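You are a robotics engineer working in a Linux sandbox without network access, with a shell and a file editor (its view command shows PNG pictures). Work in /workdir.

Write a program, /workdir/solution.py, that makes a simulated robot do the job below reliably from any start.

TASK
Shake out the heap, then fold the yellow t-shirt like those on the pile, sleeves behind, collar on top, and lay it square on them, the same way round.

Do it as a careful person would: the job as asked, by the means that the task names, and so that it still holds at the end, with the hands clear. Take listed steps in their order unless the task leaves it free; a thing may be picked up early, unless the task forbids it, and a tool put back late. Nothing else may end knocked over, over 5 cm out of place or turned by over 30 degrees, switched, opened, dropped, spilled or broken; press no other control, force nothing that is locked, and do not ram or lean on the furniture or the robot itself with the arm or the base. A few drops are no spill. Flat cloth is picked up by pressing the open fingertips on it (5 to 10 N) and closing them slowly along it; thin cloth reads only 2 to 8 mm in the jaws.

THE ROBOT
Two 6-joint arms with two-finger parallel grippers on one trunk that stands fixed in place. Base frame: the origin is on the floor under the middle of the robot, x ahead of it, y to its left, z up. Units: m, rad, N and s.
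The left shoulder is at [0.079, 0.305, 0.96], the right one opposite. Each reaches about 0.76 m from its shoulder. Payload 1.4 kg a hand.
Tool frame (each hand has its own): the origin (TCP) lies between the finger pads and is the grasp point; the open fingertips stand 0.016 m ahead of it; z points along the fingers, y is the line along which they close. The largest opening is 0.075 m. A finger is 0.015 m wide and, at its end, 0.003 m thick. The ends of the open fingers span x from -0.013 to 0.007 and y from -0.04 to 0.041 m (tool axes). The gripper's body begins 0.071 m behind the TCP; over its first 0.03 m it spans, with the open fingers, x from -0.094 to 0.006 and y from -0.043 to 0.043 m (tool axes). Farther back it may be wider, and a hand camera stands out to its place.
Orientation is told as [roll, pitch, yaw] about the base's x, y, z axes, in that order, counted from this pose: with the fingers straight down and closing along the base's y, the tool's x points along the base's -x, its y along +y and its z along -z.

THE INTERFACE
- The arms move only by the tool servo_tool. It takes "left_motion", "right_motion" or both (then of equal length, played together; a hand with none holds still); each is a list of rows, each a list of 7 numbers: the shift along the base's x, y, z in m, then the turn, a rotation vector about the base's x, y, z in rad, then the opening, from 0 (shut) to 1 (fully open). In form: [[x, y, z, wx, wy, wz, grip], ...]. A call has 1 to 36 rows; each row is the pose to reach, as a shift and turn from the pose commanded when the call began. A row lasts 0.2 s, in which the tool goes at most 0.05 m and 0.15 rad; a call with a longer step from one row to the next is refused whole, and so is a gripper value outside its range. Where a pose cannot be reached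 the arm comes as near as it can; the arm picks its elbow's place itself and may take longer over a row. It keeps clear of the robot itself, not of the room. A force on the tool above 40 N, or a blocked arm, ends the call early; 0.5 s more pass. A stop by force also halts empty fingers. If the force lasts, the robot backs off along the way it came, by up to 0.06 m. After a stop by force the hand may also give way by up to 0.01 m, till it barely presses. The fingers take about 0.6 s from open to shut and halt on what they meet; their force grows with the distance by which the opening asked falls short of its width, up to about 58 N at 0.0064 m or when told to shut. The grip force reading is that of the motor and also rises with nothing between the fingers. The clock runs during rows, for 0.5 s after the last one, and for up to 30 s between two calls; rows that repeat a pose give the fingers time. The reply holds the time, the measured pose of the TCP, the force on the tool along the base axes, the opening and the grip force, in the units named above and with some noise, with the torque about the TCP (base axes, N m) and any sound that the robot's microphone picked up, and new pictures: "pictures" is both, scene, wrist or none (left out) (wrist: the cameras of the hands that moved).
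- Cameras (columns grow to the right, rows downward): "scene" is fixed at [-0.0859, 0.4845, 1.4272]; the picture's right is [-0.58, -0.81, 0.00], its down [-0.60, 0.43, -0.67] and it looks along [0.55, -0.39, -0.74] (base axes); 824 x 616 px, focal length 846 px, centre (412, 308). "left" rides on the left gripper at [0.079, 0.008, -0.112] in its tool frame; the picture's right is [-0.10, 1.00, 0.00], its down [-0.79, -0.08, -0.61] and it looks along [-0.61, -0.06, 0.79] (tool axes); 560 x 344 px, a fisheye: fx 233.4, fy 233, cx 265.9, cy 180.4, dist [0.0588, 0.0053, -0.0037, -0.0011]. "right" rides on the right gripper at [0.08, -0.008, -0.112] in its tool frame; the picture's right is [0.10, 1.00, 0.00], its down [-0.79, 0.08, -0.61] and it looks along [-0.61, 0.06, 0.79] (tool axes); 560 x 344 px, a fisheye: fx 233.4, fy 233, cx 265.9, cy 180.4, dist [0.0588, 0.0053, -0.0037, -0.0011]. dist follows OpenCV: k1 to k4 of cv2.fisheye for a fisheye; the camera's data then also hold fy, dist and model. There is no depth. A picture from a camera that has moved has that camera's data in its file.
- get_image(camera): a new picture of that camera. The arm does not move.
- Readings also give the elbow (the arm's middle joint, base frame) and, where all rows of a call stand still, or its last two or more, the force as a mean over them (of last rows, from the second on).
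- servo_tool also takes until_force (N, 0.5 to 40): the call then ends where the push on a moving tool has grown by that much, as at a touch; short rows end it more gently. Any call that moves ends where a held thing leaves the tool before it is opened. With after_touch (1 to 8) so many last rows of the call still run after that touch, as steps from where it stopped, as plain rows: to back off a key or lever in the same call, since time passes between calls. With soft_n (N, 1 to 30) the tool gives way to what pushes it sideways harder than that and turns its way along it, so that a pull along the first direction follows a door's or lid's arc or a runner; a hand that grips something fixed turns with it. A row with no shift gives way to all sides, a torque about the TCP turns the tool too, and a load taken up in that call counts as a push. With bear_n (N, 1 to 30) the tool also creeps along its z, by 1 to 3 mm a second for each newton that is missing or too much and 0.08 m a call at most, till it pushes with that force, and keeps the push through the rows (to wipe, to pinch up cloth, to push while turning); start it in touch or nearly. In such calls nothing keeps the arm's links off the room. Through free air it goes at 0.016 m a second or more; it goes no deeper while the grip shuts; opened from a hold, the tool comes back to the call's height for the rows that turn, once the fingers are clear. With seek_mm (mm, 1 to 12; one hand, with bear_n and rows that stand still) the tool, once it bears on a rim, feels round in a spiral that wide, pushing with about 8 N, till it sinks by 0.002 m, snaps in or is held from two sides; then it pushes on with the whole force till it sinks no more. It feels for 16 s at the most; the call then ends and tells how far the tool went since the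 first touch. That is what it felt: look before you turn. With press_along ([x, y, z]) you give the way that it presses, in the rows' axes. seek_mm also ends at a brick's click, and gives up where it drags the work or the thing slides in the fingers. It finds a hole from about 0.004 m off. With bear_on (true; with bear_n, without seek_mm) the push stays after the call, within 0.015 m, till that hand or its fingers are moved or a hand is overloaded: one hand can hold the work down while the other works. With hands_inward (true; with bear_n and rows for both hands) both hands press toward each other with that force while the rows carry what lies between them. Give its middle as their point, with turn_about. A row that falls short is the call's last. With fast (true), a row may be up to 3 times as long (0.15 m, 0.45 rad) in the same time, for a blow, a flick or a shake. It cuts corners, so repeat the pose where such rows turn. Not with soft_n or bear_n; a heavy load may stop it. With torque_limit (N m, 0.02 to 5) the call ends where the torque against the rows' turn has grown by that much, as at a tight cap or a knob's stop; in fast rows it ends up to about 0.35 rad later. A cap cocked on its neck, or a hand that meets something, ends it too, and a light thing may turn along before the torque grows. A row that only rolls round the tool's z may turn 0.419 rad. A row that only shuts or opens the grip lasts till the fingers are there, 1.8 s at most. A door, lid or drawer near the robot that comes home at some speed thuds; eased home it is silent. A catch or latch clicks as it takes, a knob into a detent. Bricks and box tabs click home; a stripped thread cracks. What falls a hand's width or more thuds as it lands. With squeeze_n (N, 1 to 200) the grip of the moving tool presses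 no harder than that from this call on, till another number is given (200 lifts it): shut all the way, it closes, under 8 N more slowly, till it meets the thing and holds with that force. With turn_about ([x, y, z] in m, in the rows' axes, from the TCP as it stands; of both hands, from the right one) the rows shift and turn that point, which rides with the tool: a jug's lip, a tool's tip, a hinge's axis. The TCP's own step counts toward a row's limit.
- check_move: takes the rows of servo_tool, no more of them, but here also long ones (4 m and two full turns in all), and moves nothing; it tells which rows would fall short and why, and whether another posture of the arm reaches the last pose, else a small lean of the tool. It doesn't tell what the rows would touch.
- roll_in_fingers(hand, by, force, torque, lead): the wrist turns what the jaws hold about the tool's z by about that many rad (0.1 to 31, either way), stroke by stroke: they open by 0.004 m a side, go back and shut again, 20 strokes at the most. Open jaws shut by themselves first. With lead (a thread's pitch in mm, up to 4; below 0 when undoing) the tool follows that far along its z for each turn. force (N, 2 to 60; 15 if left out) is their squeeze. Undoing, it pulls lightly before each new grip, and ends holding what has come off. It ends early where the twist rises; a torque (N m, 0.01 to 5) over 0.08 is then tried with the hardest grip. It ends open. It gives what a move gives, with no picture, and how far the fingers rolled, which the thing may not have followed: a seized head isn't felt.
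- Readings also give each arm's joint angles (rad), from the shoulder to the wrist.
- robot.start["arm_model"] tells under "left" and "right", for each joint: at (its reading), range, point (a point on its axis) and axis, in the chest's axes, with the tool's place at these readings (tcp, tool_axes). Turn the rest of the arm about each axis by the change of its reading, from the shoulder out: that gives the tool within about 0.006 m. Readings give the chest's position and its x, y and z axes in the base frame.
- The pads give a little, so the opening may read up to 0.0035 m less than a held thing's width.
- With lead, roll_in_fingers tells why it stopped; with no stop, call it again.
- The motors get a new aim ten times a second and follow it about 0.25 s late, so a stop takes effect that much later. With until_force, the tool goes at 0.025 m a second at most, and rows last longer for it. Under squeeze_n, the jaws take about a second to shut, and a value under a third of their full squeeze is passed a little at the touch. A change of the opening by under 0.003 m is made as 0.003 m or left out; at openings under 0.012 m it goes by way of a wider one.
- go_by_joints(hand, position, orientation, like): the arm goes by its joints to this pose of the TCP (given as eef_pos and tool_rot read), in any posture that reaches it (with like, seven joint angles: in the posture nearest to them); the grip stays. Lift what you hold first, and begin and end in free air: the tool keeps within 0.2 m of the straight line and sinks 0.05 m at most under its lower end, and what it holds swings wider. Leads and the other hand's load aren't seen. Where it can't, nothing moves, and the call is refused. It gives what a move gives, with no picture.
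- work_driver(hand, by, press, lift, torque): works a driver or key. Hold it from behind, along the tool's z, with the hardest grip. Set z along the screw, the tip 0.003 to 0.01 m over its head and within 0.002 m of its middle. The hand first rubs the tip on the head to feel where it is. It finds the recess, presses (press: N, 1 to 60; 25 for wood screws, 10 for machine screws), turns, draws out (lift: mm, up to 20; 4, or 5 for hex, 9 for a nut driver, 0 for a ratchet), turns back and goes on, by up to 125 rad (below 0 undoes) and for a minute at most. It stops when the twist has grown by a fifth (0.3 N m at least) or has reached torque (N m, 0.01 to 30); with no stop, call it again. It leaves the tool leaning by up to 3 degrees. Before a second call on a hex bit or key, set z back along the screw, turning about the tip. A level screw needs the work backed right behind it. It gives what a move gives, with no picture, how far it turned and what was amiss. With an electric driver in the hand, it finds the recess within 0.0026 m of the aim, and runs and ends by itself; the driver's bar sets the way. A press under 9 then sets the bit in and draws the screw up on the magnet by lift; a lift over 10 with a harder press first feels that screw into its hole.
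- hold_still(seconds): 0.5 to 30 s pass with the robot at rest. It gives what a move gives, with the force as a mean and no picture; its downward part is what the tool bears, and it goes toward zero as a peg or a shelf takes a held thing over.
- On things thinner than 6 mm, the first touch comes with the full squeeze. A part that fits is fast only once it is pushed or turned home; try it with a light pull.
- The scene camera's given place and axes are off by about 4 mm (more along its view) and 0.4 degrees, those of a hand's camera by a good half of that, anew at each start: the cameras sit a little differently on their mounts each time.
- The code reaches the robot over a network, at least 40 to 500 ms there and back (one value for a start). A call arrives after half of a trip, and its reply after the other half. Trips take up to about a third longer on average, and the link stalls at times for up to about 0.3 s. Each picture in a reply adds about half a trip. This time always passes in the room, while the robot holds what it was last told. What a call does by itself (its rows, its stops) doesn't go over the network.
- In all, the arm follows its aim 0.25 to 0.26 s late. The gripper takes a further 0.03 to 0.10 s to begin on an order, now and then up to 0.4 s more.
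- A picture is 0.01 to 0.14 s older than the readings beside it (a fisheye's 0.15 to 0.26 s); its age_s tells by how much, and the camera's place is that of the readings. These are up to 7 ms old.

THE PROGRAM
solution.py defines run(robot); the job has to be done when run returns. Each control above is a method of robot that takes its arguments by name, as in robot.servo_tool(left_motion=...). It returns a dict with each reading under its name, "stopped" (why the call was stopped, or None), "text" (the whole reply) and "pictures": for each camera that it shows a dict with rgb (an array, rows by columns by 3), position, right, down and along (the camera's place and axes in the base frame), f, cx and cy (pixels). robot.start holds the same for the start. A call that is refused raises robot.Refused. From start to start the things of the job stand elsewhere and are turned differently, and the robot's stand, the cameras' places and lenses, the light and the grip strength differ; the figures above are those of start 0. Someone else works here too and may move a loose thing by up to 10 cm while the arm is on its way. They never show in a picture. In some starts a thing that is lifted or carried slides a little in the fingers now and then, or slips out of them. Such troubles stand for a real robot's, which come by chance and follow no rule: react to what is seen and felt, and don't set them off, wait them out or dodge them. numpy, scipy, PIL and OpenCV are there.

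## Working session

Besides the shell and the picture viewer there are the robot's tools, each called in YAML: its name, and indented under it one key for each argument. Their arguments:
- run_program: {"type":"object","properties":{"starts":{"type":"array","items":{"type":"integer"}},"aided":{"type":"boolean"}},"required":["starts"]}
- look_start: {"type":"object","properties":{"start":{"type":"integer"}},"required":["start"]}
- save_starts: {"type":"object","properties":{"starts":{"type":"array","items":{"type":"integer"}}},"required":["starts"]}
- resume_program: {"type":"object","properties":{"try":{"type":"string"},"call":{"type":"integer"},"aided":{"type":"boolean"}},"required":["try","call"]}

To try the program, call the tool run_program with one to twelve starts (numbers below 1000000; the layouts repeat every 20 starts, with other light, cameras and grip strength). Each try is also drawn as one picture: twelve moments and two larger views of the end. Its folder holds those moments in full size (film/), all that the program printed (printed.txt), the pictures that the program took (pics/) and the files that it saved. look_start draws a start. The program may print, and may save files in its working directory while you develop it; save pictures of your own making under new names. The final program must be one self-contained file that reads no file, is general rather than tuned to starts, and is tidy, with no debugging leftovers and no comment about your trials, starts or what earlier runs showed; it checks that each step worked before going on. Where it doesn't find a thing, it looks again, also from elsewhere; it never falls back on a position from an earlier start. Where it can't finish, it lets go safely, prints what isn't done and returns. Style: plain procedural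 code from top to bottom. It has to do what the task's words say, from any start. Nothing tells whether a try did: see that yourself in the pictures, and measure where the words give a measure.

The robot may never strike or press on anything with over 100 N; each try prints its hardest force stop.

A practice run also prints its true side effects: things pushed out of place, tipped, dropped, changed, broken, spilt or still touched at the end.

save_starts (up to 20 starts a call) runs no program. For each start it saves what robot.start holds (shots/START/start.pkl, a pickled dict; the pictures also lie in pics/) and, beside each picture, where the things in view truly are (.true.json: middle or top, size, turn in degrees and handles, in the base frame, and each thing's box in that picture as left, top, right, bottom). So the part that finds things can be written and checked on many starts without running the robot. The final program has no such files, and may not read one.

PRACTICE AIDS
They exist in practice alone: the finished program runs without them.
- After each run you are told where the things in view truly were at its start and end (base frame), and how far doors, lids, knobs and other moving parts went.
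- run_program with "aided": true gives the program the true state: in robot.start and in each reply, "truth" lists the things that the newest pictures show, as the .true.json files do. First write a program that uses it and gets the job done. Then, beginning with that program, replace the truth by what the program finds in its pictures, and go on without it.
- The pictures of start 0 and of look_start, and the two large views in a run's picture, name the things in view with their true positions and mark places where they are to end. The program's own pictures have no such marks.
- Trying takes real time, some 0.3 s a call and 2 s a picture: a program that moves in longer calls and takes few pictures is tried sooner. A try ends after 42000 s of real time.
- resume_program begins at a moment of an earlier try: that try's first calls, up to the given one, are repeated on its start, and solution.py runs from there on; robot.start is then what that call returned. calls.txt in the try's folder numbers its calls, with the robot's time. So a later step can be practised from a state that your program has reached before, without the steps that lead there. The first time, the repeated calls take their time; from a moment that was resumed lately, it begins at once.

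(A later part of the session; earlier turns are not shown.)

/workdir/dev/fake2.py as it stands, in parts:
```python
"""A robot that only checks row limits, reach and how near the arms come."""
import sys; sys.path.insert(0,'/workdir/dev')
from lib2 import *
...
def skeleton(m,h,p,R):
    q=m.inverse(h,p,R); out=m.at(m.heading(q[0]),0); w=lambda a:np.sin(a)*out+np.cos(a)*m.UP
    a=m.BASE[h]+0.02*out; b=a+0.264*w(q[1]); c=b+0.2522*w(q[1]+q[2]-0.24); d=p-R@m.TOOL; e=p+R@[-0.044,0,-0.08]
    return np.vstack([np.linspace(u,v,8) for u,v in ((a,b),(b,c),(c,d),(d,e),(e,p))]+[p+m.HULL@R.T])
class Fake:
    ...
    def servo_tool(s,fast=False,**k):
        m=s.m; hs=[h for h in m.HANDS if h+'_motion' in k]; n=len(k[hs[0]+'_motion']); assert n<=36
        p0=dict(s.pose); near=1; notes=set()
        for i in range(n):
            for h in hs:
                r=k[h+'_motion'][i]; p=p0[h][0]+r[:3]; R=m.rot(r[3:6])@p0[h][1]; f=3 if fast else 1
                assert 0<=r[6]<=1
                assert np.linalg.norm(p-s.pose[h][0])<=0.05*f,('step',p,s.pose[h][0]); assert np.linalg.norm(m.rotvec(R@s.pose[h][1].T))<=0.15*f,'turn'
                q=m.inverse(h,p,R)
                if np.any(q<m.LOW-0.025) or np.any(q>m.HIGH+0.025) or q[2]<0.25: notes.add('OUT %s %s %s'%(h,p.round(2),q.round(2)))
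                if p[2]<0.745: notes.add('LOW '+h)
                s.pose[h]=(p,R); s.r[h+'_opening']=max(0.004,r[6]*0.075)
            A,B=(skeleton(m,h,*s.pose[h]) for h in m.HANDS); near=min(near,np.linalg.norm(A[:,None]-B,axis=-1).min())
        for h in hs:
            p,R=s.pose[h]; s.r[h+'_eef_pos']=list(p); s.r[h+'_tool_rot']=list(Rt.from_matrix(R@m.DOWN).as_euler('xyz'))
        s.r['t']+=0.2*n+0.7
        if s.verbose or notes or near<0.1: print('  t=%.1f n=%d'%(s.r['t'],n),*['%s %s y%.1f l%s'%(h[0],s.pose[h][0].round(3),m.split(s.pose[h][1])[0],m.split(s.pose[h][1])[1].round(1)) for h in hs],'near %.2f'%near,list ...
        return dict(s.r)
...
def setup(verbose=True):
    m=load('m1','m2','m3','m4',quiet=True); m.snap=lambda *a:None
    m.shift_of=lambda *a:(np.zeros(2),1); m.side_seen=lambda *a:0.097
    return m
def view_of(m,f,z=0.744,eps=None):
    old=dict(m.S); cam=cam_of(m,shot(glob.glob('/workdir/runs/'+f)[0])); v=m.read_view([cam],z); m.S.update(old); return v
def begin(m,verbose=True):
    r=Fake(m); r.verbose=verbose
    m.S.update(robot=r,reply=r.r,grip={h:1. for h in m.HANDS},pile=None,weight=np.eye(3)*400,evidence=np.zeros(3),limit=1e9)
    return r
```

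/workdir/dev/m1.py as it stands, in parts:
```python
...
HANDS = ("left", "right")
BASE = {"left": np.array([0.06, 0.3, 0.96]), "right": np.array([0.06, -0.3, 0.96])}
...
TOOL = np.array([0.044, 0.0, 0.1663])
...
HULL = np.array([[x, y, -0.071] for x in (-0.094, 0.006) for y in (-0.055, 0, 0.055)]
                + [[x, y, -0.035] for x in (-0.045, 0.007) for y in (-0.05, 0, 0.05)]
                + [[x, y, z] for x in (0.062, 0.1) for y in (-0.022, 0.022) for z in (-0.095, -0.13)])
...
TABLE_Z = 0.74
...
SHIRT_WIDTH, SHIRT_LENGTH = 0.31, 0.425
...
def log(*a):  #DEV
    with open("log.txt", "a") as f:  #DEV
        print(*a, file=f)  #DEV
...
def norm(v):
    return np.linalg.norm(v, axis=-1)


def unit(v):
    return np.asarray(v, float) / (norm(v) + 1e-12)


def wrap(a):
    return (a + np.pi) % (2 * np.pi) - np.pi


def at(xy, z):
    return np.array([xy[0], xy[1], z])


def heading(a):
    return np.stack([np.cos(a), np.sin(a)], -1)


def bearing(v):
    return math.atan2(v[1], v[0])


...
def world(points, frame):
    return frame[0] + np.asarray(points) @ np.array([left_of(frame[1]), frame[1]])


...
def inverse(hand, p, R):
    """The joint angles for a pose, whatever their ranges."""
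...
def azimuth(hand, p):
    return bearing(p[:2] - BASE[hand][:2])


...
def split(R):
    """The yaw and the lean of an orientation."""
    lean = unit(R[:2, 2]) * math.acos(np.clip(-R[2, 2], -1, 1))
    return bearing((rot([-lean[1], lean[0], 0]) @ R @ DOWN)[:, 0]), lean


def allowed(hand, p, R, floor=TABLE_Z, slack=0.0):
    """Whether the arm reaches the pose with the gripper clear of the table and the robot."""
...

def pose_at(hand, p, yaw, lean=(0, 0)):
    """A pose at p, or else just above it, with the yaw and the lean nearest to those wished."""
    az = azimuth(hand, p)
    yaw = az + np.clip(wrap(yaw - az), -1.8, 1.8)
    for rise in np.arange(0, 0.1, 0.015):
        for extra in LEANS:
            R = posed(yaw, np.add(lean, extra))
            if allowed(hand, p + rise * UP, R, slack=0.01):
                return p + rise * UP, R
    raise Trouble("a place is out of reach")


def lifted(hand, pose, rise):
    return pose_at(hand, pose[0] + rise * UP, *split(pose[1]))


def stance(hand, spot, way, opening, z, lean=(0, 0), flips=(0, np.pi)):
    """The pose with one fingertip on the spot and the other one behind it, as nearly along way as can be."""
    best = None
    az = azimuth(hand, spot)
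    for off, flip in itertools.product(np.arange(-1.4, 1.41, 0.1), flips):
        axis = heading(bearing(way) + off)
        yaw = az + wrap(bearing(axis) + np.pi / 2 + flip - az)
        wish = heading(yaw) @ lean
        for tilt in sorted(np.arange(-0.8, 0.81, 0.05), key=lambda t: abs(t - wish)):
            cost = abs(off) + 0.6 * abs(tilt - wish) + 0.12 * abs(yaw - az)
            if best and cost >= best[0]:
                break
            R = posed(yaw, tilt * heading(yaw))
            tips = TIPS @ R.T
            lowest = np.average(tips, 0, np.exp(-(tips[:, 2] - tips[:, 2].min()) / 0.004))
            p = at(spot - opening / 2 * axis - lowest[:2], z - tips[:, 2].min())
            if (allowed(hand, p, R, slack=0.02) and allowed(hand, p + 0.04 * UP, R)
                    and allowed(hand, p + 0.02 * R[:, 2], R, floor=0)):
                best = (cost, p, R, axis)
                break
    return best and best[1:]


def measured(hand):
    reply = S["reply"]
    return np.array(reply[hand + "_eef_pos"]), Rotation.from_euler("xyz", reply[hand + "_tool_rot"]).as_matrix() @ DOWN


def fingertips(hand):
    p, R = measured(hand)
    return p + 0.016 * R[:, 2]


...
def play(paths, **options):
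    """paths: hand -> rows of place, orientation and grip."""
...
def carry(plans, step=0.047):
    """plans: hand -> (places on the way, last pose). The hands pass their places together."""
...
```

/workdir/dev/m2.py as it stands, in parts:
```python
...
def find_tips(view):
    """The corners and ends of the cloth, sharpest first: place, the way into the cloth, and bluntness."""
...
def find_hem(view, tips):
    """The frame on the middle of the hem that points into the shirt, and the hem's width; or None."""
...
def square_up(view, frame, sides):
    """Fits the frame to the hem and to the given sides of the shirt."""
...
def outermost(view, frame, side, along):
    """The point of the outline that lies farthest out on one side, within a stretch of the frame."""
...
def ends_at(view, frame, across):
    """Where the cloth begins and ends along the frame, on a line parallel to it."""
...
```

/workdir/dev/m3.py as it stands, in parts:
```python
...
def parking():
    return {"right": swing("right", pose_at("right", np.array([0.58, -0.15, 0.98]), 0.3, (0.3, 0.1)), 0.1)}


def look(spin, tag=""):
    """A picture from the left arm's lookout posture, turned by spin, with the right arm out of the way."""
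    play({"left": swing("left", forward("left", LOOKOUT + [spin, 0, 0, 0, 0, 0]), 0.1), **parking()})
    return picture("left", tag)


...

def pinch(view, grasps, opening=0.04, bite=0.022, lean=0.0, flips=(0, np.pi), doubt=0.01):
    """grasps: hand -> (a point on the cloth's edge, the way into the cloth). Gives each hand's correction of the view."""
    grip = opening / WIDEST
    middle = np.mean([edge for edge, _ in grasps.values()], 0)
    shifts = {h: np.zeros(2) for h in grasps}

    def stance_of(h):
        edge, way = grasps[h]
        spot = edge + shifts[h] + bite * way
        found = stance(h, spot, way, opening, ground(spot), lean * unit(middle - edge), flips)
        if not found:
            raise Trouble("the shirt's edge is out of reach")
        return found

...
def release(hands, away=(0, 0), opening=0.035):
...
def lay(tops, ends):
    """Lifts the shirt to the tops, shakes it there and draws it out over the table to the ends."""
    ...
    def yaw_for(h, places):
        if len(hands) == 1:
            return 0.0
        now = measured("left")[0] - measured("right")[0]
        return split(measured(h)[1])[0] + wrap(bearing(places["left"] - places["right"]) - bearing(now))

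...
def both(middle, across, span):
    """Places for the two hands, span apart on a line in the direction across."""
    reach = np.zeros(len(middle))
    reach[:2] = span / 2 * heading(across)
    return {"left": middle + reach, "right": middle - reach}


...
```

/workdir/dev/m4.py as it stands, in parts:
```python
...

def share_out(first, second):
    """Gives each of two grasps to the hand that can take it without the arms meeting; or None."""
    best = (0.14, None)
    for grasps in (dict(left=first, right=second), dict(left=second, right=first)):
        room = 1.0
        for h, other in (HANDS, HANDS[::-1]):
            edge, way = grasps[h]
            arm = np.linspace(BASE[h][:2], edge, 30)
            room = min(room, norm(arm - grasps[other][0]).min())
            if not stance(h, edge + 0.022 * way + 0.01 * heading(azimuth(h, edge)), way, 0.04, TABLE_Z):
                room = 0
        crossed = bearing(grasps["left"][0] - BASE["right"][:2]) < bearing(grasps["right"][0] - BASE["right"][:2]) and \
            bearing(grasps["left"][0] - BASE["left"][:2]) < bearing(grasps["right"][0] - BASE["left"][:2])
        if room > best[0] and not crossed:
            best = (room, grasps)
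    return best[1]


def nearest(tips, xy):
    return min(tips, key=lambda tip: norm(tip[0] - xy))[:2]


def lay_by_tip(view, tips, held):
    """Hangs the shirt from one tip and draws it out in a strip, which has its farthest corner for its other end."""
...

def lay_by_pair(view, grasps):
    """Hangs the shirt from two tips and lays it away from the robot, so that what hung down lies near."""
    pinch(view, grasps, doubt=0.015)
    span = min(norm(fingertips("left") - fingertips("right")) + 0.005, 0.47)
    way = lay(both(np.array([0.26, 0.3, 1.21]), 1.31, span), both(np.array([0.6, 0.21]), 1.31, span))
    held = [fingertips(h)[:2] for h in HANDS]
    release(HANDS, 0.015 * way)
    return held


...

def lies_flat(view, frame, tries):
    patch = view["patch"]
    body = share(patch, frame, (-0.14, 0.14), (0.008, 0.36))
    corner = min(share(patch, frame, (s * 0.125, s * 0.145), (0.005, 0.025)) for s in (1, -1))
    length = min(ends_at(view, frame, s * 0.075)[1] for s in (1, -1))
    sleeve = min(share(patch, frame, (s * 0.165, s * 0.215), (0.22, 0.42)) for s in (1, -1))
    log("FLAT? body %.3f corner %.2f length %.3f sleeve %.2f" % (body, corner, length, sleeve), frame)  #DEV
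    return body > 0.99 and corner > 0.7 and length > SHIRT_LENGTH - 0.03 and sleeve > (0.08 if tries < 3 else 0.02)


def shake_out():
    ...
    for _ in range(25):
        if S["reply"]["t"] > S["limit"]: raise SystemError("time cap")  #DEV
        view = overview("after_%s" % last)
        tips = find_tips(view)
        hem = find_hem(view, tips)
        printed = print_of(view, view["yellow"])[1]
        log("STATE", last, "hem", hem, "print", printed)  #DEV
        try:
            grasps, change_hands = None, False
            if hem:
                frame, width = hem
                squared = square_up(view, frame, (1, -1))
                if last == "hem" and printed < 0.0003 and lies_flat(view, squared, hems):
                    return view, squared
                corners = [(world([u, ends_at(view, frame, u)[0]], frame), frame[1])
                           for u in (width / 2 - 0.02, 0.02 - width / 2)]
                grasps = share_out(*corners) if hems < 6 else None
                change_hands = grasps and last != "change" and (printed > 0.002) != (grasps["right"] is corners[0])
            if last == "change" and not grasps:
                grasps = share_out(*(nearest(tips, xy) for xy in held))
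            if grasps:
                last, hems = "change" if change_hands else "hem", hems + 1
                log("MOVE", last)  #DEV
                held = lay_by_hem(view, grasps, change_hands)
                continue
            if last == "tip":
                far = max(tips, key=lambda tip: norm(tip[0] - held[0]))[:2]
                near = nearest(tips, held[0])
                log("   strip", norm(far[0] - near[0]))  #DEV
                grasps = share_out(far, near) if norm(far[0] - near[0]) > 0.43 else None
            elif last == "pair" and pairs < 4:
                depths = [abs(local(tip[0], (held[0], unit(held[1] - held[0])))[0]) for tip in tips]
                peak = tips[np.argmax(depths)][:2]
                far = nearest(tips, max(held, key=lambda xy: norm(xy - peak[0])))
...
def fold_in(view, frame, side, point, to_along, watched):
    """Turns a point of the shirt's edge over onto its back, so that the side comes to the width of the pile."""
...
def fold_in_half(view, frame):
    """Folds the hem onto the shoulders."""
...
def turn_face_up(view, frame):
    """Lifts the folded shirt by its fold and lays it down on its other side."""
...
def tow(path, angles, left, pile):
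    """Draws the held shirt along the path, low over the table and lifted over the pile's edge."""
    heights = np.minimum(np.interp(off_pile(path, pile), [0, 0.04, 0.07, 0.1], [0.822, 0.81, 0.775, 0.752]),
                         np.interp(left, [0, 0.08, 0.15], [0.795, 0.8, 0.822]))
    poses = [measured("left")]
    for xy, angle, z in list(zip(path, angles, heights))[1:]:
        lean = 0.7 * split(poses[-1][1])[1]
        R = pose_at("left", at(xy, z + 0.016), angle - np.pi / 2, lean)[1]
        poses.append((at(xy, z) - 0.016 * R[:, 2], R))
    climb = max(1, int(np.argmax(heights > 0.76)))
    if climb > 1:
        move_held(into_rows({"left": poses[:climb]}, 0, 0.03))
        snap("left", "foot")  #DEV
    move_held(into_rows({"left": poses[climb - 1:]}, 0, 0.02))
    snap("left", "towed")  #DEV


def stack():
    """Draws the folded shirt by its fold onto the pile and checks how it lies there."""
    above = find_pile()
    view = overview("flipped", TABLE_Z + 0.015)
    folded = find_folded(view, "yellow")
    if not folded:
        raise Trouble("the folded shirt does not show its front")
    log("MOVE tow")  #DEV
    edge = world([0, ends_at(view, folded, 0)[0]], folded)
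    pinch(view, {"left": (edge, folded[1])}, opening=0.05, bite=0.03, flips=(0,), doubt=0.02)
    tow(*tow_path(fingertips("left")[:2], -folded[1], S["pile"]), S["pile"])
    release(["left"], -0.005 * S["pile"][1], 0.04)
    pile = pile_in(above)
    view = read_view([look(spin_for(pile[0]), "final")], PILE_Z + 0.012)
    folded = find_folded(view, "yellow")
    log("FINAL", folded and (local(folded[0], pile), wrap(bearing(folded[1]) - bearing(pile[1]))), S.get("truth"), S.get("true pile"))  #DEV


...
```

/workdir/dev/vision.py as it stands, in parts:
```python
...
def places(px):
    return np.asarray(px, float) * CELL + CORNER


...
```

```bash
cd /workdir/dev
python3 - <<'E'
s=open('m1.py').read()
s=s.replace('''def pose_at(hand, p, yaw, lean=(0, 0)):''','''def clearance(poses):
    """About how much room is left between the two arms."""
    parts = []
    for hand, (p, R) in poses.items():
        q = inverse(hand, p, R)
        elbow = BASE[hand] + at((0.02 + 0.264 * math.sin(q[1])) * heading(q[0]), 0.264 * math.cos(q[1]))
        joints = [BASE[hand], elbow, p - R @ TOOL, p + R @ [-0.044, 0, -0.09]]
        links = np.vstack([np.linspace(a, b, 10) for a, b in zip(joints, joints[1:])])
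        parts.append((np.vstack([links, p + HULL @ R.T]), np.r_[[0.035] * len(links), [0] * len(HULL)]))
    (a, thick_a), (b, thick_b) = parts
    return (norm(a[:, None] - b) - thick_a[:, None] - thick_b).min()


def pose_at(hand, p, yaw, lean=(0, 0)):''')
s=s.replace('''def stance(hand, spot, way, opening, z, lean=(0, 0), flips=(0, np.pi)):''','''def stance(hand, spot, way, opening, z, lean=(0, 0), roll=0.0):''')
s=s.replace("itertools.product(np.arange(-1.4, 1.41, 0.1), flips)","itertools.product(np.arange(-1.4, 1.41, 0.1), (0, np.pi))")
s=s.replace("+ 0.12 * abs(yaw - az)\n","+ 0.15 * abs(yaw - az - roll)\n")
s=s.replace("""                    and allowed(hand, p + 0.02 * R[:, 2], R, floor=0)):""","""                    and allowed(hand, p + 0.02 * R[:, 2] + at(opening / 2 * axis, 0), R, floor=0)):""")
s=s.replace('''def lifted(hand, pose, rise):''','''def turned_yaw(hand, p, turn):
    """The yaw at p for a hand that turns by so much on its way there, as far as its wrist allows."""
    here, R = measured(hand)
    roll = wrap(split(R)[0] - azimuth(hand, here)) + turn + azimuth(hand, here) - azimuth(hand, p)
    return azimuth(hand, p) + np.clip(roll, -1.8, 1.8)


def lifted(hand, pose, rise):''')
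open('m1.py','w').write(s)
s=open('m3.py').read()
s=s.replace("np.array([0.58, -0.15, 0.98]), 0.3, (0.3, 0.1))","np.array([0.6, -0.2, 0.98]), 0.2, (0.3, 0.1))")
s=s.replace("lean=0.0, flips=(0, np.pi), doubt=0.01):","lean=0.0, rolls=None, doubt=0.01):")
s=s.replace("lean * unit(middle - edge), flips)","lean * unit(middle - edge), rolls[h] if rolls else 0)")
s=s.replace("""        return split(measured(h)[1])[0] + wrap(bearing(places["left"] - places["right"]) - bearing(now))""","""        return turned_yaw(h, places[h], wrap(bearing(places["left"] - places["right"]) - bearing(now)))""")
open('m3.py','w').write(s)
s=open('m4.py').read()
a=s.index("def share_out"); b=s.index("def nearest")
s=s[:a]+'''def share_out(first, second):
    """Gives each of two grasps to the hand that can take it without the arms meeting; or None."""
    best = (0.01, None)
    for grasps in (dict(left=first, right=second), dict(left=second, right=first)):
        across = unit(grasps["left"][0] - grasps["right"][0])
        found = {h: stance(h, edge + 0.022 * way + 0.008 * heading(azimuth(h, edge)), way, 0.04, TABLE_Z, -0.15 * side * across)
                 for (h, (edge, way)), side in zip(grasps.items(), (1, -1))}
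        if all(found.values()) and -0.2 < bearing(across * [1, 1]) % (2 * np.pi) < 3:
            room = clearance({h: v[:2] for h, v in found.items()})
            log("   room", room)  #DEV
            if room > best[0]:
                best = (room, grasps)
    return best[1]


'''.replace("-0.2 < bearing(across * [1, 1]) % (2 * np.pi) < 3","across[1] > 0")+s[b:]
a=s.index("def lay_by_pair"); b=s.index("def lies_flat")
s=s[:a]+'''def take_pair(view, grasps, ends):
    """Pinches with both hands, their wrists set against the turn that they will make on the way to the ends."""
    turn = wrap(bearing(ends["left"] - ends["right"]) - bearing(grasps["left"][0] - grasps["right"][0]))
    rolls = {h: (azimuth(h, ends[h]) - azimuth(h, grasps[h][0]) - turn) / 2 for h in HANDS}
    pinch(view, grasps, lean=0.15, rolls=rolls)
    return norm(fingertips("left") - fingertips("right"))


def lay_by_pair(view, grasps):
    """Hangs the shirt from two tips and lays it away from the robot, so that what hung down lies near."""
    top, end = np.array([0.26, 0.3, 1.21]), np.array([0.6, 0.21])
    span = min(take_pair(view, grasps, both(end, 1.31, 0.45)) + 0.005, 0.47)
    way = lay(both(top, 1.31, span), both(end, 1.31, span))
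    held = [fingertips(h)[:2] for h in HANDS]
    release(HANDS, 0.015 * way)
    return held


def lay_by_hem(view, grasps):
    """Hangs the shirt from its hem and lays it flat toward the robot."""
    top, end, span = np.array([0.68, 0.165, 1.23]), np.array([0.275, 0.315]), SHIRT_WIDTH - 0.035
    span = min(take_pair(view, grasps, both(end, 1.22, span)) + 0.04, span)
    way = lay(both(top, 1.22, span), both(end, 1.22, span))
    held = [fingertips(h)[:2] for h in HANDS]
    release(HANDS, 0.015 * way)
    return held


def change_hands(view, grasps):
    """Lays the hem down so that each hand can take the corner that the other one had."""
    top, end, span = np.array([0.3, 0.47, 1.2]), np.array([0.395, 0.3]), SHIRT_WIDTH - 0.035
    span = min(take_pair(view, grasps, both(end, 0.8, span)) + 0.02, span)
    way = lay(both(top, 0.9, span), both(end, 0.8, span))
    pivot = fingertips("right")[:2]
    release(["right"], 0.015 * way)
    play(parking())
    arc = [at(pivot + (span - 0.01) * heading(a), TABLE_Z + 0.035) for a in np.linspace(0.8, -0.75, 7)[1:]]
    carry({"left": (arc[:-1], pose_at("left", arc[-1], turned_yaw("left", arc[-1], -1.55)))}, 0.035)
    held = [fingertips("left")[:2], pivot]
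    release(["left"], 0.015 * unit(arc[-1] - arc[-2])[:2])
    return held


'''+s[b:]
a=s.index("            grasps, change_hands = None, False"); b=s.index('            if last == "tip":')
s=s[:a]+'''            grasps, wrong_way = None, False
            if hem:
                frame, width = hem
                squared = square_up(view, frame, (1, -1))
                if last == "hem" and printed < 0.0003 and lies_flat(view, squared, hems):
                    return view, squared
                corners = [(world([u, ends_at(view, frame, u)[0]], frame), frame[1])
                           for u in (width / 2 - 0.02, 0.02 - width / 2)]
                if last == "change":
                    held = [edge for edge, _ in corners]
                elif hems < 7:
                    grasps = share_out(*corners)
                    wrong_way = grasps and (printed > 0.002) != (grasps["right"] is corners[0])
            if last == "change":
                grasps = share_out(*(nearest(tips, xy) for xy in held))
            if grasps:
                last, hems = "change" if wrong_way else "hem", hems + 1
                log("MOVE", last)  #DEV
                held = change_hands(view, grasps) if wrong_way else lay_by_hem(view, grasps)
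                continue
'''+s[b:]
s=s.replace('opening=0.05, bite=0.03, flips=(0,), doubt=0.02)','opening=0.05, bite=0.03, rolls={"left": -1.5}, doubt=0.02)')
s=s.replace('''    poses = [measured("left")]
''','''    poses = [measured("left")]
    yaws = split(poses[0][1])[0] + angles - angles[0]
''').replace("for xy, angle, z in list(zip(path, angles, heights))[1:]:","for xy, yaw, z in list(zip(path, yaws, heights))[1:]:").replace("angle - np.pi / 2, lean)[1]","yaw, lean)[1]")
open('m4.py','w').write(s)
s=open('fake2.py').read()
s=s.replace("A,B=(skeleton(m,h,*s.pose[h]) for h in m.HANDS); near=min(near,np.linalg.norm(A[:,None]-B,axis=-1).min())","near=min(near,m.clearance(s.pose))").replace("near<0.1","near<0.02").replace("'near %.2f'","'near %.3f'")
open('fake2.py','w').write(s)
E
cat > /tmp/t_dry.py <<'E'
import sys; sys.path.insert(0,'/workdir/dev')
from fake2 import *
import time
m=setup(); r=begin(m)
def stage(s): print('==',s); m.look(0)
t0=time.time(); r.verbose=False
stage('tip'); v=view_of(m,'007_start0/shot_*heap.pkl'); held=m.lay_by_tip(v,m.find_tips(v),[])
stage('ends'); g=m.share_out((np.array([0.42,0.55]),np.array([0,-1.])),(np.array([0.42,0.05]),np.array([0,1.]))); held=m.lay_by_pair(v,g)
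stage('peak'); v=view_of(m,'007_start10/shot_*first.pkl'); tips=m.find_tips(v); g=m.share_out(m.nearest(tips,[0.3,0.2]),m.nearest(tips,[0.63,0.5])); held=m.lay_by_pair(v,g)
r.verbose=True
stage('hem'); v=view_of(m,'007_start10/shot_*second.pkl'); fr,w=m.find_hem(v,m.find_tips(v)); c=[(m.world([u,m.ends_at(v,fr,u)[0]],fr),fr[1]) for u in (w/2-0.02,0.02-w/2)]
g=m.share_out(*c); m.lay_by_hem(v,g)
stage('change'); held=m.change_hands(v,g)
stage('hem2'); a,b=m.heading(1.6),m.heading(0.03); g=m.share_out((held[0]-0.02*a,a),(held[1]-0.02*b,b)); print(g); m.lay_by_hem(v,g)
stage('sleeve'); v=view_of(m,'009_start10/shot_*laid.pkl'); fr=m.square_up(v,m.find_hem(v,m.find_tips(v))[0],(1,-1)); m.log=print; print(m.lies_flat(v,fr,1)); m.log=lambda *a:None
for s in (1,-1):
    p=m.outermost(v,fr,s,(0.22,0.44)); m.fold_in(v,fr,s,p,0.32,(0.3,0.38)); stage('corner'); m.fold_in(v,fr,s,np.array([s*0.155,0.028]),0.028,(0,0.05)); stage('x')
v=view_of(m,'009_start10/shot_*corner0.pkl'); v2=view_of(m,'013_start10/shot_*half.pkl',0.755); m.overview=lambda *a:v2
m.fold_in_half(v,fr); stage('flip'); m.turn_face_up(v2,fr)
v3=view_of(m,'014_start10/shot_*flipped.pkl',0.755); m.overview=lambda *a:v3
for x,y,a in [(0.045,0.658,-22),(0.049,0.563,-23),(0.042,0.565,-75),(-0.026,0.585,-51)]:
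    print('== stack'); pile=(np.array([x,y]),m.heading(np.radians(a+90))); m.pile_in=lambda c:pile
    ff=m.fit_folded; m.fit_folded=lambda votes,g,reach:(1,pile) if reach==0.04 else ff(votes,g,reach)
    m.stack(); m.fit_folded=ff
print(time.time()-t0)
E
python3 /tmp/t_dry.py | cut -c1-190
```

```text
== tip
== ends
== peak
== hem
  t=70.2 n=14 l [0.407 0.204 1.251] y1.7 l[ 0.8 -0.2] r [ 0.6  -0.2   0.98] y0.2 l[0.5 0.1] near 0.322 
  t=73.7 n=14 l [0.404 0.46  0.818] y1.3 l[-0.  -0.1] r [0.331 0.205 0.817] y1.3 l[0.1 0.4] near 0.123 
  t=76.6 n=11 l [0.423 0.454 0.766] y1.3 l[-0.  -0.2] r [0.349 0.2   0.765] y1.3 l[0.2 0.4] near 0.123 
  t=79.9 n=13 l [0.727 0.294 1.23 ] y1.2 l[1.4 0.4] r [0.633 0.036 1.23 ] y1.2 l[1.2 1. ] near 0.112 
  t=82.4 n=9 l [0.727 0.294 1.23 ] y1.2 l[1.4 0.4] r [0.633 0.036 1.23 ] y1.2 l[1.2 1. ] near 0.127 
  t=85.9 n=14 l [0.322 0.444 0.768] y1.2 l[ 0.5 -0.2] r [0.228 0.186 0.768] y1.2 l[0.2 0.1] near 0.092 
  t=88.2 n=8 l [0.288 0.457 0.887] y1.2 l[ 0.5 -0.2] r [0.206 0.189 0.881] y1.2 l[0.1 0.2] near 0.086 
== change
  t=91.5 n=13 l [0.407 0.204 1.251] y1.7 l[ 0.8 -0.2] r [ 0.6  -0.2   0.98] y0.2 l[0.5 0.1] near 0.108 
  t=95.0 n=14 l [0.404 0.46  0.818] y1.3 l[-0.  -0.1] r [0.331 0.205 0.817] y1.3 l[0.1 0.4] near 0.123 
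  t=97.9 n=11 l [0.423 0.454 0.766] y1.3 l[-0.  -0.2] r [0.349 0.2   0.765] y1.3 l[0.2 0.4] near 0.123 
  t=100.8 n=11 l [0.385 0.578 1.2  ] y0.9 l[0.6 0.5] r [0.215 0.362 1.2  ] y0.9 l[0.5 1.4] near 0.012 
  t=103.3 n=9 l [0.385 0.578 1.2  ] y0.9 l[0.6 0.5] r [0.215 0.362 1.2  ] y0.9 l[0.5 1.4] near 0.012 
  t=106.4 n=12 l [0.491 0.399 0.768] y0.8 l[-0.2  0.4] r [0.299 0.201 0.768] y0.8 l[-0.2  0.5] near 0.004 
  t=108.7 n=8 r [0.317 0.165 0.887] y0.8 l[-0.2  0.5] near 0.081 
  t=111.6 n=11 r [ 0.6  -0.2   0.98] y0.2 l[0.5 0.1] near 0.104 
  t=114.9 n=13 l [0.489 0.029 0.775] y-0.8 l[ 0.1 -0.1] near 0.152 
  t=117.0 n=7 l [0.478 0.019 0.884] y-0.8 l[ 0.2 -0.1] near 0.110 
== hem2
  t=121.5 n=19 l [0.407 0.204 1.251] y1.7 l[ 0.8 -0.2] r [ 0.6  -0.2   0.98] y0.2 l[0.5 0.1] near 0.105 
{'left': (array([0.276, 0.209]), array([1.  , 0.03])), 'right': (array([0.491, 0.007]), array([-0.029,  1.   ]))}
  t=124.6 n=12 l [0.278 0.205 0.817] y1.4 l[ 0.  -0.1] r [0.49  0.009 0.817] y0.0 l[0.2 0. ] near 0.116 
  t=127.5 n=11 l [0.297 0.205 0.765] y1.6 l[ 0.  -0.1] r [0.489 0.029 0.765] y0.0 l[0.2 0. ] near 0.085 
  t=131.2 n=15 l [0.727 0.294 1.23 ] y0.4 l[1.6 0. ] r [0.633 0.036 1.23 ] y-1.2 l[1.3 0.6] near 0.078 
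  t=133.7 n=9 l [0.727 0.294 1.23 ] y0.4 l[1.6 0. ] r [0.633 0.036 1.23 ] y-1.2 l[1.3 0.6] near 0.181 
  t=137.2 n=14 l [0.322 0.444 0.768] y0.4 l[ 0.5 -0.2] r [0.228 0.186 0.768] y-0.6 l[-0. -0.] near 0.087 
  t=139.5 n=8 l [0.288 0.457 0.887] y0.4 l[ 0.5 -0.2] r [0.214 0.191 0.874] y-0.5 l[-0.   0.1] near 0.056 
== sleeve
  t=142.8 n=13 l [0.407 0.204 1.251] y1.7 l[ 0.8 -0.2] r [ 0.6  -0.2   0.98] y0.2 l[0.5 0.1] near 0.097 
FLAT? body 1.000 corner 0.98 length 0.419 sleeve 0.22 (array([0.247, 0.336]), array([ 0.935, -0.355]))
True
  t=147.1 n=18 l [0.603 0.409 0.817] y-0.4 l[ 0.3 -0.1] near 0.349 
  t=150.0 n=11 l [0.596 0.391 0.765] y-0.4 l[ 0.3 -0.2] near 0.497 
  t=152.5 n=9 l [0.549 0.219 0.78 ] y-0.4 l[0.2 0.5] near 0.257 
  t=154.8 n=8 l [0.537 0.188 0.899] y-0.4 l[0.3 0.3] near 0.230 
== corner
  t=158.9 n=17 l [0.407 0.204 1.251] y1.7 l[ 0.8 -0.2] r [ 0.6  -0.2   0.98] y0.2 l[0.5 0.1] near 0.244 
  t=163.4 n=19 l [0.324 0.47  0.816] y-0.4 l[0. 0.] near 0.364 
  t=166.3 n=11 l [0.317 0.452 0.764] y-0.4 l[-0. -0.] near 0.524 
  t=168.0 n=5 l [0.284 0.363 0.777] y-0.4 l[0.2 0.6] near 0.465 
  t=170.3 n=8 l [0.271 0.329 0.896] y-0.4 l[0.2 0.6] near 0.417 
== x
  t=174.6 n=18 l [0.407 0.204 1.251] y1.7 l[ 0.8 -0.2] r [ 0.6  -0.2   0.98] y0.2 l[0.5 0.1] near 0.322 
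  t=178.9 n=18 l [0.438 0.058 0.816] y-0.4 l[0. 0.] near 0.157 
  t=181.8 n=11 l [0.444 0.076 0.764] y-0.4 l[0. 0.] near 0.183 
  t=184.3 n=9 l [0.54  0.222 0.778] y-0.4 l[-0.  -0.5] near 0.211 
  t=186.6 n=8 l [0.544 0.253 0.897] y-0.4 l[ 0.1 -0.5] near 0.360 
== corner
  t=190.3 n=15 l [0.407 0.204 1.251] y1.7 l[ 0.8 -0.2] r [ 0.6  -0.2   0.98] y0.2 l[0.5 0.1] near 0.336 
  t=194.8 n=19 l [0.215 0.184 0.819] y-0.4 l[-0.3  0.1] near 0.287 
  t=197.7 n=11 l [0.222 0.202 0.767] y-0.4 l[-0.3  0.2] near 0.356 
  t=199.6 n=6 l [0.25  0.293 0.782] y-0.4 l[-0.2 -0.6] near 0.393 
  t=201.9 n=8 l [0.263 0.327 0.901] y-0.4 l[-0.2 -0.6] near 0.488 
== x
  t=206.0 n=17 l [0.407 0.204 1.251] y1.7 l[ 0.8 -0.2] r [ 0.6  -0.2   0.98] y0.2 l[0.5 0.1] near 0.359 
  t=209.9 n=16 l [0.282 0.401 0.819] y1.2 l[-0.1 -0.3] r [0.23  0.276 0.817] y1.2 l[0.2 0.5] near 0.030 
  t=212.8 n=11 l [0.3   0.394 0.767] y1.2 l[-0.1 -0.3] r [0.248 0.269 0.765] y1.2 l[0.2 0.5] near 0.030 
  t=215.9 n=12 l [0.627 0.266 0.789] y1.2 l[ 0.3 -0.2] r [0.578 0.138 0.782] y1.2 l[0.4 0.9] near 0.031 
  t=218.2 n=8 l [0.627 0.269 0.904] y1.2 l[ 0.4 -0.2] r [0.569 0.09  0.895] y1.2 l[0.4 0.9] near 0.050 
== flip
  t=220.9 n=10 l [0.407 0.204 1.251] y1.7 l[ 0.8 -0.2] r [ 0.6  -0.2   0.98] y0.2 l[0.5 0.1] near 0.096 
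  t=224.0 n=12 l [0.496 0.34  0.819] y1.2 l[-0.1 -0.3] r [0.437 0.191 0.817] y1.2 l[0.2 0.6] near 0.063 
  t=226.9 n=11 l [0.519 0.331 0.767] y1.2 l[-0.1 -0.3] r [0.46  0.182 0.765] y1.2 l[0.3 0.6] near 0.064 
  t=230.2 n=13 l [0.31  0.342 0.985] y1.6 l[ 0.  -0.3] r [0.31  0.178 0.985] y1.6 l[0.2 0.5] near 0.047 
  t=232.9 n=10 l [0.495 0.342 0.775] y1.6 l[-0.2 -0.3] r [0.495 0.178 0.775] y1.6 l[0.1 0.8] near 0.049 
  t=235.2 n=8 l [0.519 0.354 0.892] y1.6 l[ 0.  -0.2] r [0.506 0.141 0.893] y1.6 l[0.1 0.9] near 0.080 
== stack
  t=239.1 n=16 l [0.11  0.656 1.251] y-2.9 l[0.1 0.8] r [ 0.6  -0.2   0.98] y0.2 l[0.5 0.1] near 0.181 
  t=241.6 n=9 l [0.03  0.621 0.862] y2.8 l[0. 0.] near 0.524 
  t=248.9 n=33 l [0.551 0.281 0.816] y-1.5 l[0. 0.] near 0.349 
  t=251.8 n=11 l [0.527 0.278 0.764] y-1.5 l[-0. -0.] near 0.358 
  t=259.7 n=36 l [0.038 0.9   0.766] y1.5 l[0.  0.6] near 0.381 
  t=264.4 n=20 l [0.006 0.562 0.811] y2.8 l[0. 0.] near 0.524 
  t=266.5 n=7 l [0.005 0.557 0.916] y2.8 l[0. 0.] near 0.524 
  t=269.0 n=9 l [0.052 0.66  1.251] y-2.7 l[-0.1  0.8] r [ 0.6  -0.2   0.98] y0.2 l[0.5 0.1] near 0.522 
== stack
  t=270.1 n=2 l [0.11  0.656 1.251] y-2.9 l[0.1 0.8] r [ 0.6  -0.2   0.98] y0.2 l[0.5 0.1] near 0.522 
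  t=272.8 n=10 l [0.033 0.526 0.862] y2.7 l[0. 0.] near 0.523 
  t=279.9 n=32 l [0.551 0.281 0.816] y-1.5 l[0. 0.] near 0.349 
  t=282.8 n=11 l [0.527 0.278 0.764] y-1.5 l[-0. -0.] near 0.358 
  t=290.7 n=36 l [0.075 0.807 0.768] y1.8 l[0.  0.2] near 0.384 
  t=291.6 n=1 l [0.066 0.783 0.77 ] y1.9 l[0.  0.1] near 0.524 
  t=296.3 n=20 l [0.011 0.475 0.81 ] y2.7 l[-0.1 -0.4] near 0.524 
  t=298.4 n=7 l [0.013 0.487 0.927] y2.7 l[-0.1 -0.4] near 0.524 
  t=301.3 n=11 l [0.052 0.66  1.251] y-2.7 l[-0.1  0.8] r [ 0.6  -0.2   0.98] y0.2 l[0.5 0.1] near 0.522 
== stack
  t=302.4 n=2 l [0.11  0.656 1.251] y-2.9 l[0.1 0.8] r [ 0.6  -0.2   0.98] y0.2 l[0.5 0.1] near 0.522 
  t=305.7 n=13 l [0.003 0.555 0.862] y1.8 l[0. 0.] near 0.523 
  t=311.6 n=26 l [0.551 0.281 0.816] y-1.5 l[0. 0.] near 0.349 
  t=314.5 n=11 l [0.527 0.278 0.764] y-1.5 l[-0. -0.] near 0.358 
  t=320.2 n=25 l [0.235 0.661 0.77 ] y1.4 l[0. 0.] near 0.383 
  t=324.5 n=18 l [-0.057  0.538  0.811] y1.8 l[0. 0.] near 0.524 
  t=326.6 n=7 l [-0.062  0.537  0.916] y1.8 l[0. 0.] near 0.524 
  t=330.3 n=15 l [0.042 0.659 1.251] y-2.7 l[-0.1  0.8] r [ 0.6  -0.2   0.98] y0.2 l[0.5 0.1] near 0.522 
== stack
  t=331.4 n=2 l [0.11  0.656 1.251] y-2.9 l[0.1 0.8] r [ 0.6  -0.2   0.98] y0.2 l[0.5 0.1] near 0.522 
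  t=332.9 n=4 l [-0.033  0.648  1.251] y-2.5 l[-0.2  0.7] r [ 0.6  -0.2   0.98] y0.2 l[0.5 0.1] near 0.522 
  t=336.2 n=13 l [-0.057  0.56   0.862] y2.3 l[0. 0.] near 0.523 
  t=342.7 n=29 l [0.551 0.281 0.816] y-1.5 l[0. 0.] near 0.349 
  t=345.6 n=11 l [0.527 0.278 0.764] y-1.5 l[-0. -0.] near 0.358 
  t=352.9 n=33 l [0.108 0.754 0.771] y1.7 l[0. 0.] near 0.384 
  t=357.2 n=18 l [-0.106  0.52   0.811] y2.3 l[0. 0.] near 0.524 
  t=359.3 n=7 l [-0.11   0.517  0.916] y2.3 l[0. 0.] near 0.524 
  t=362.6 n=13 l [-0.033  0.648  1.251] y-2.5 l[-0.2  0.7] r [ 0.6  -0.2   0.98] y0.2 l[0.5 0.1] near 0.522 
5.557615041732788
```

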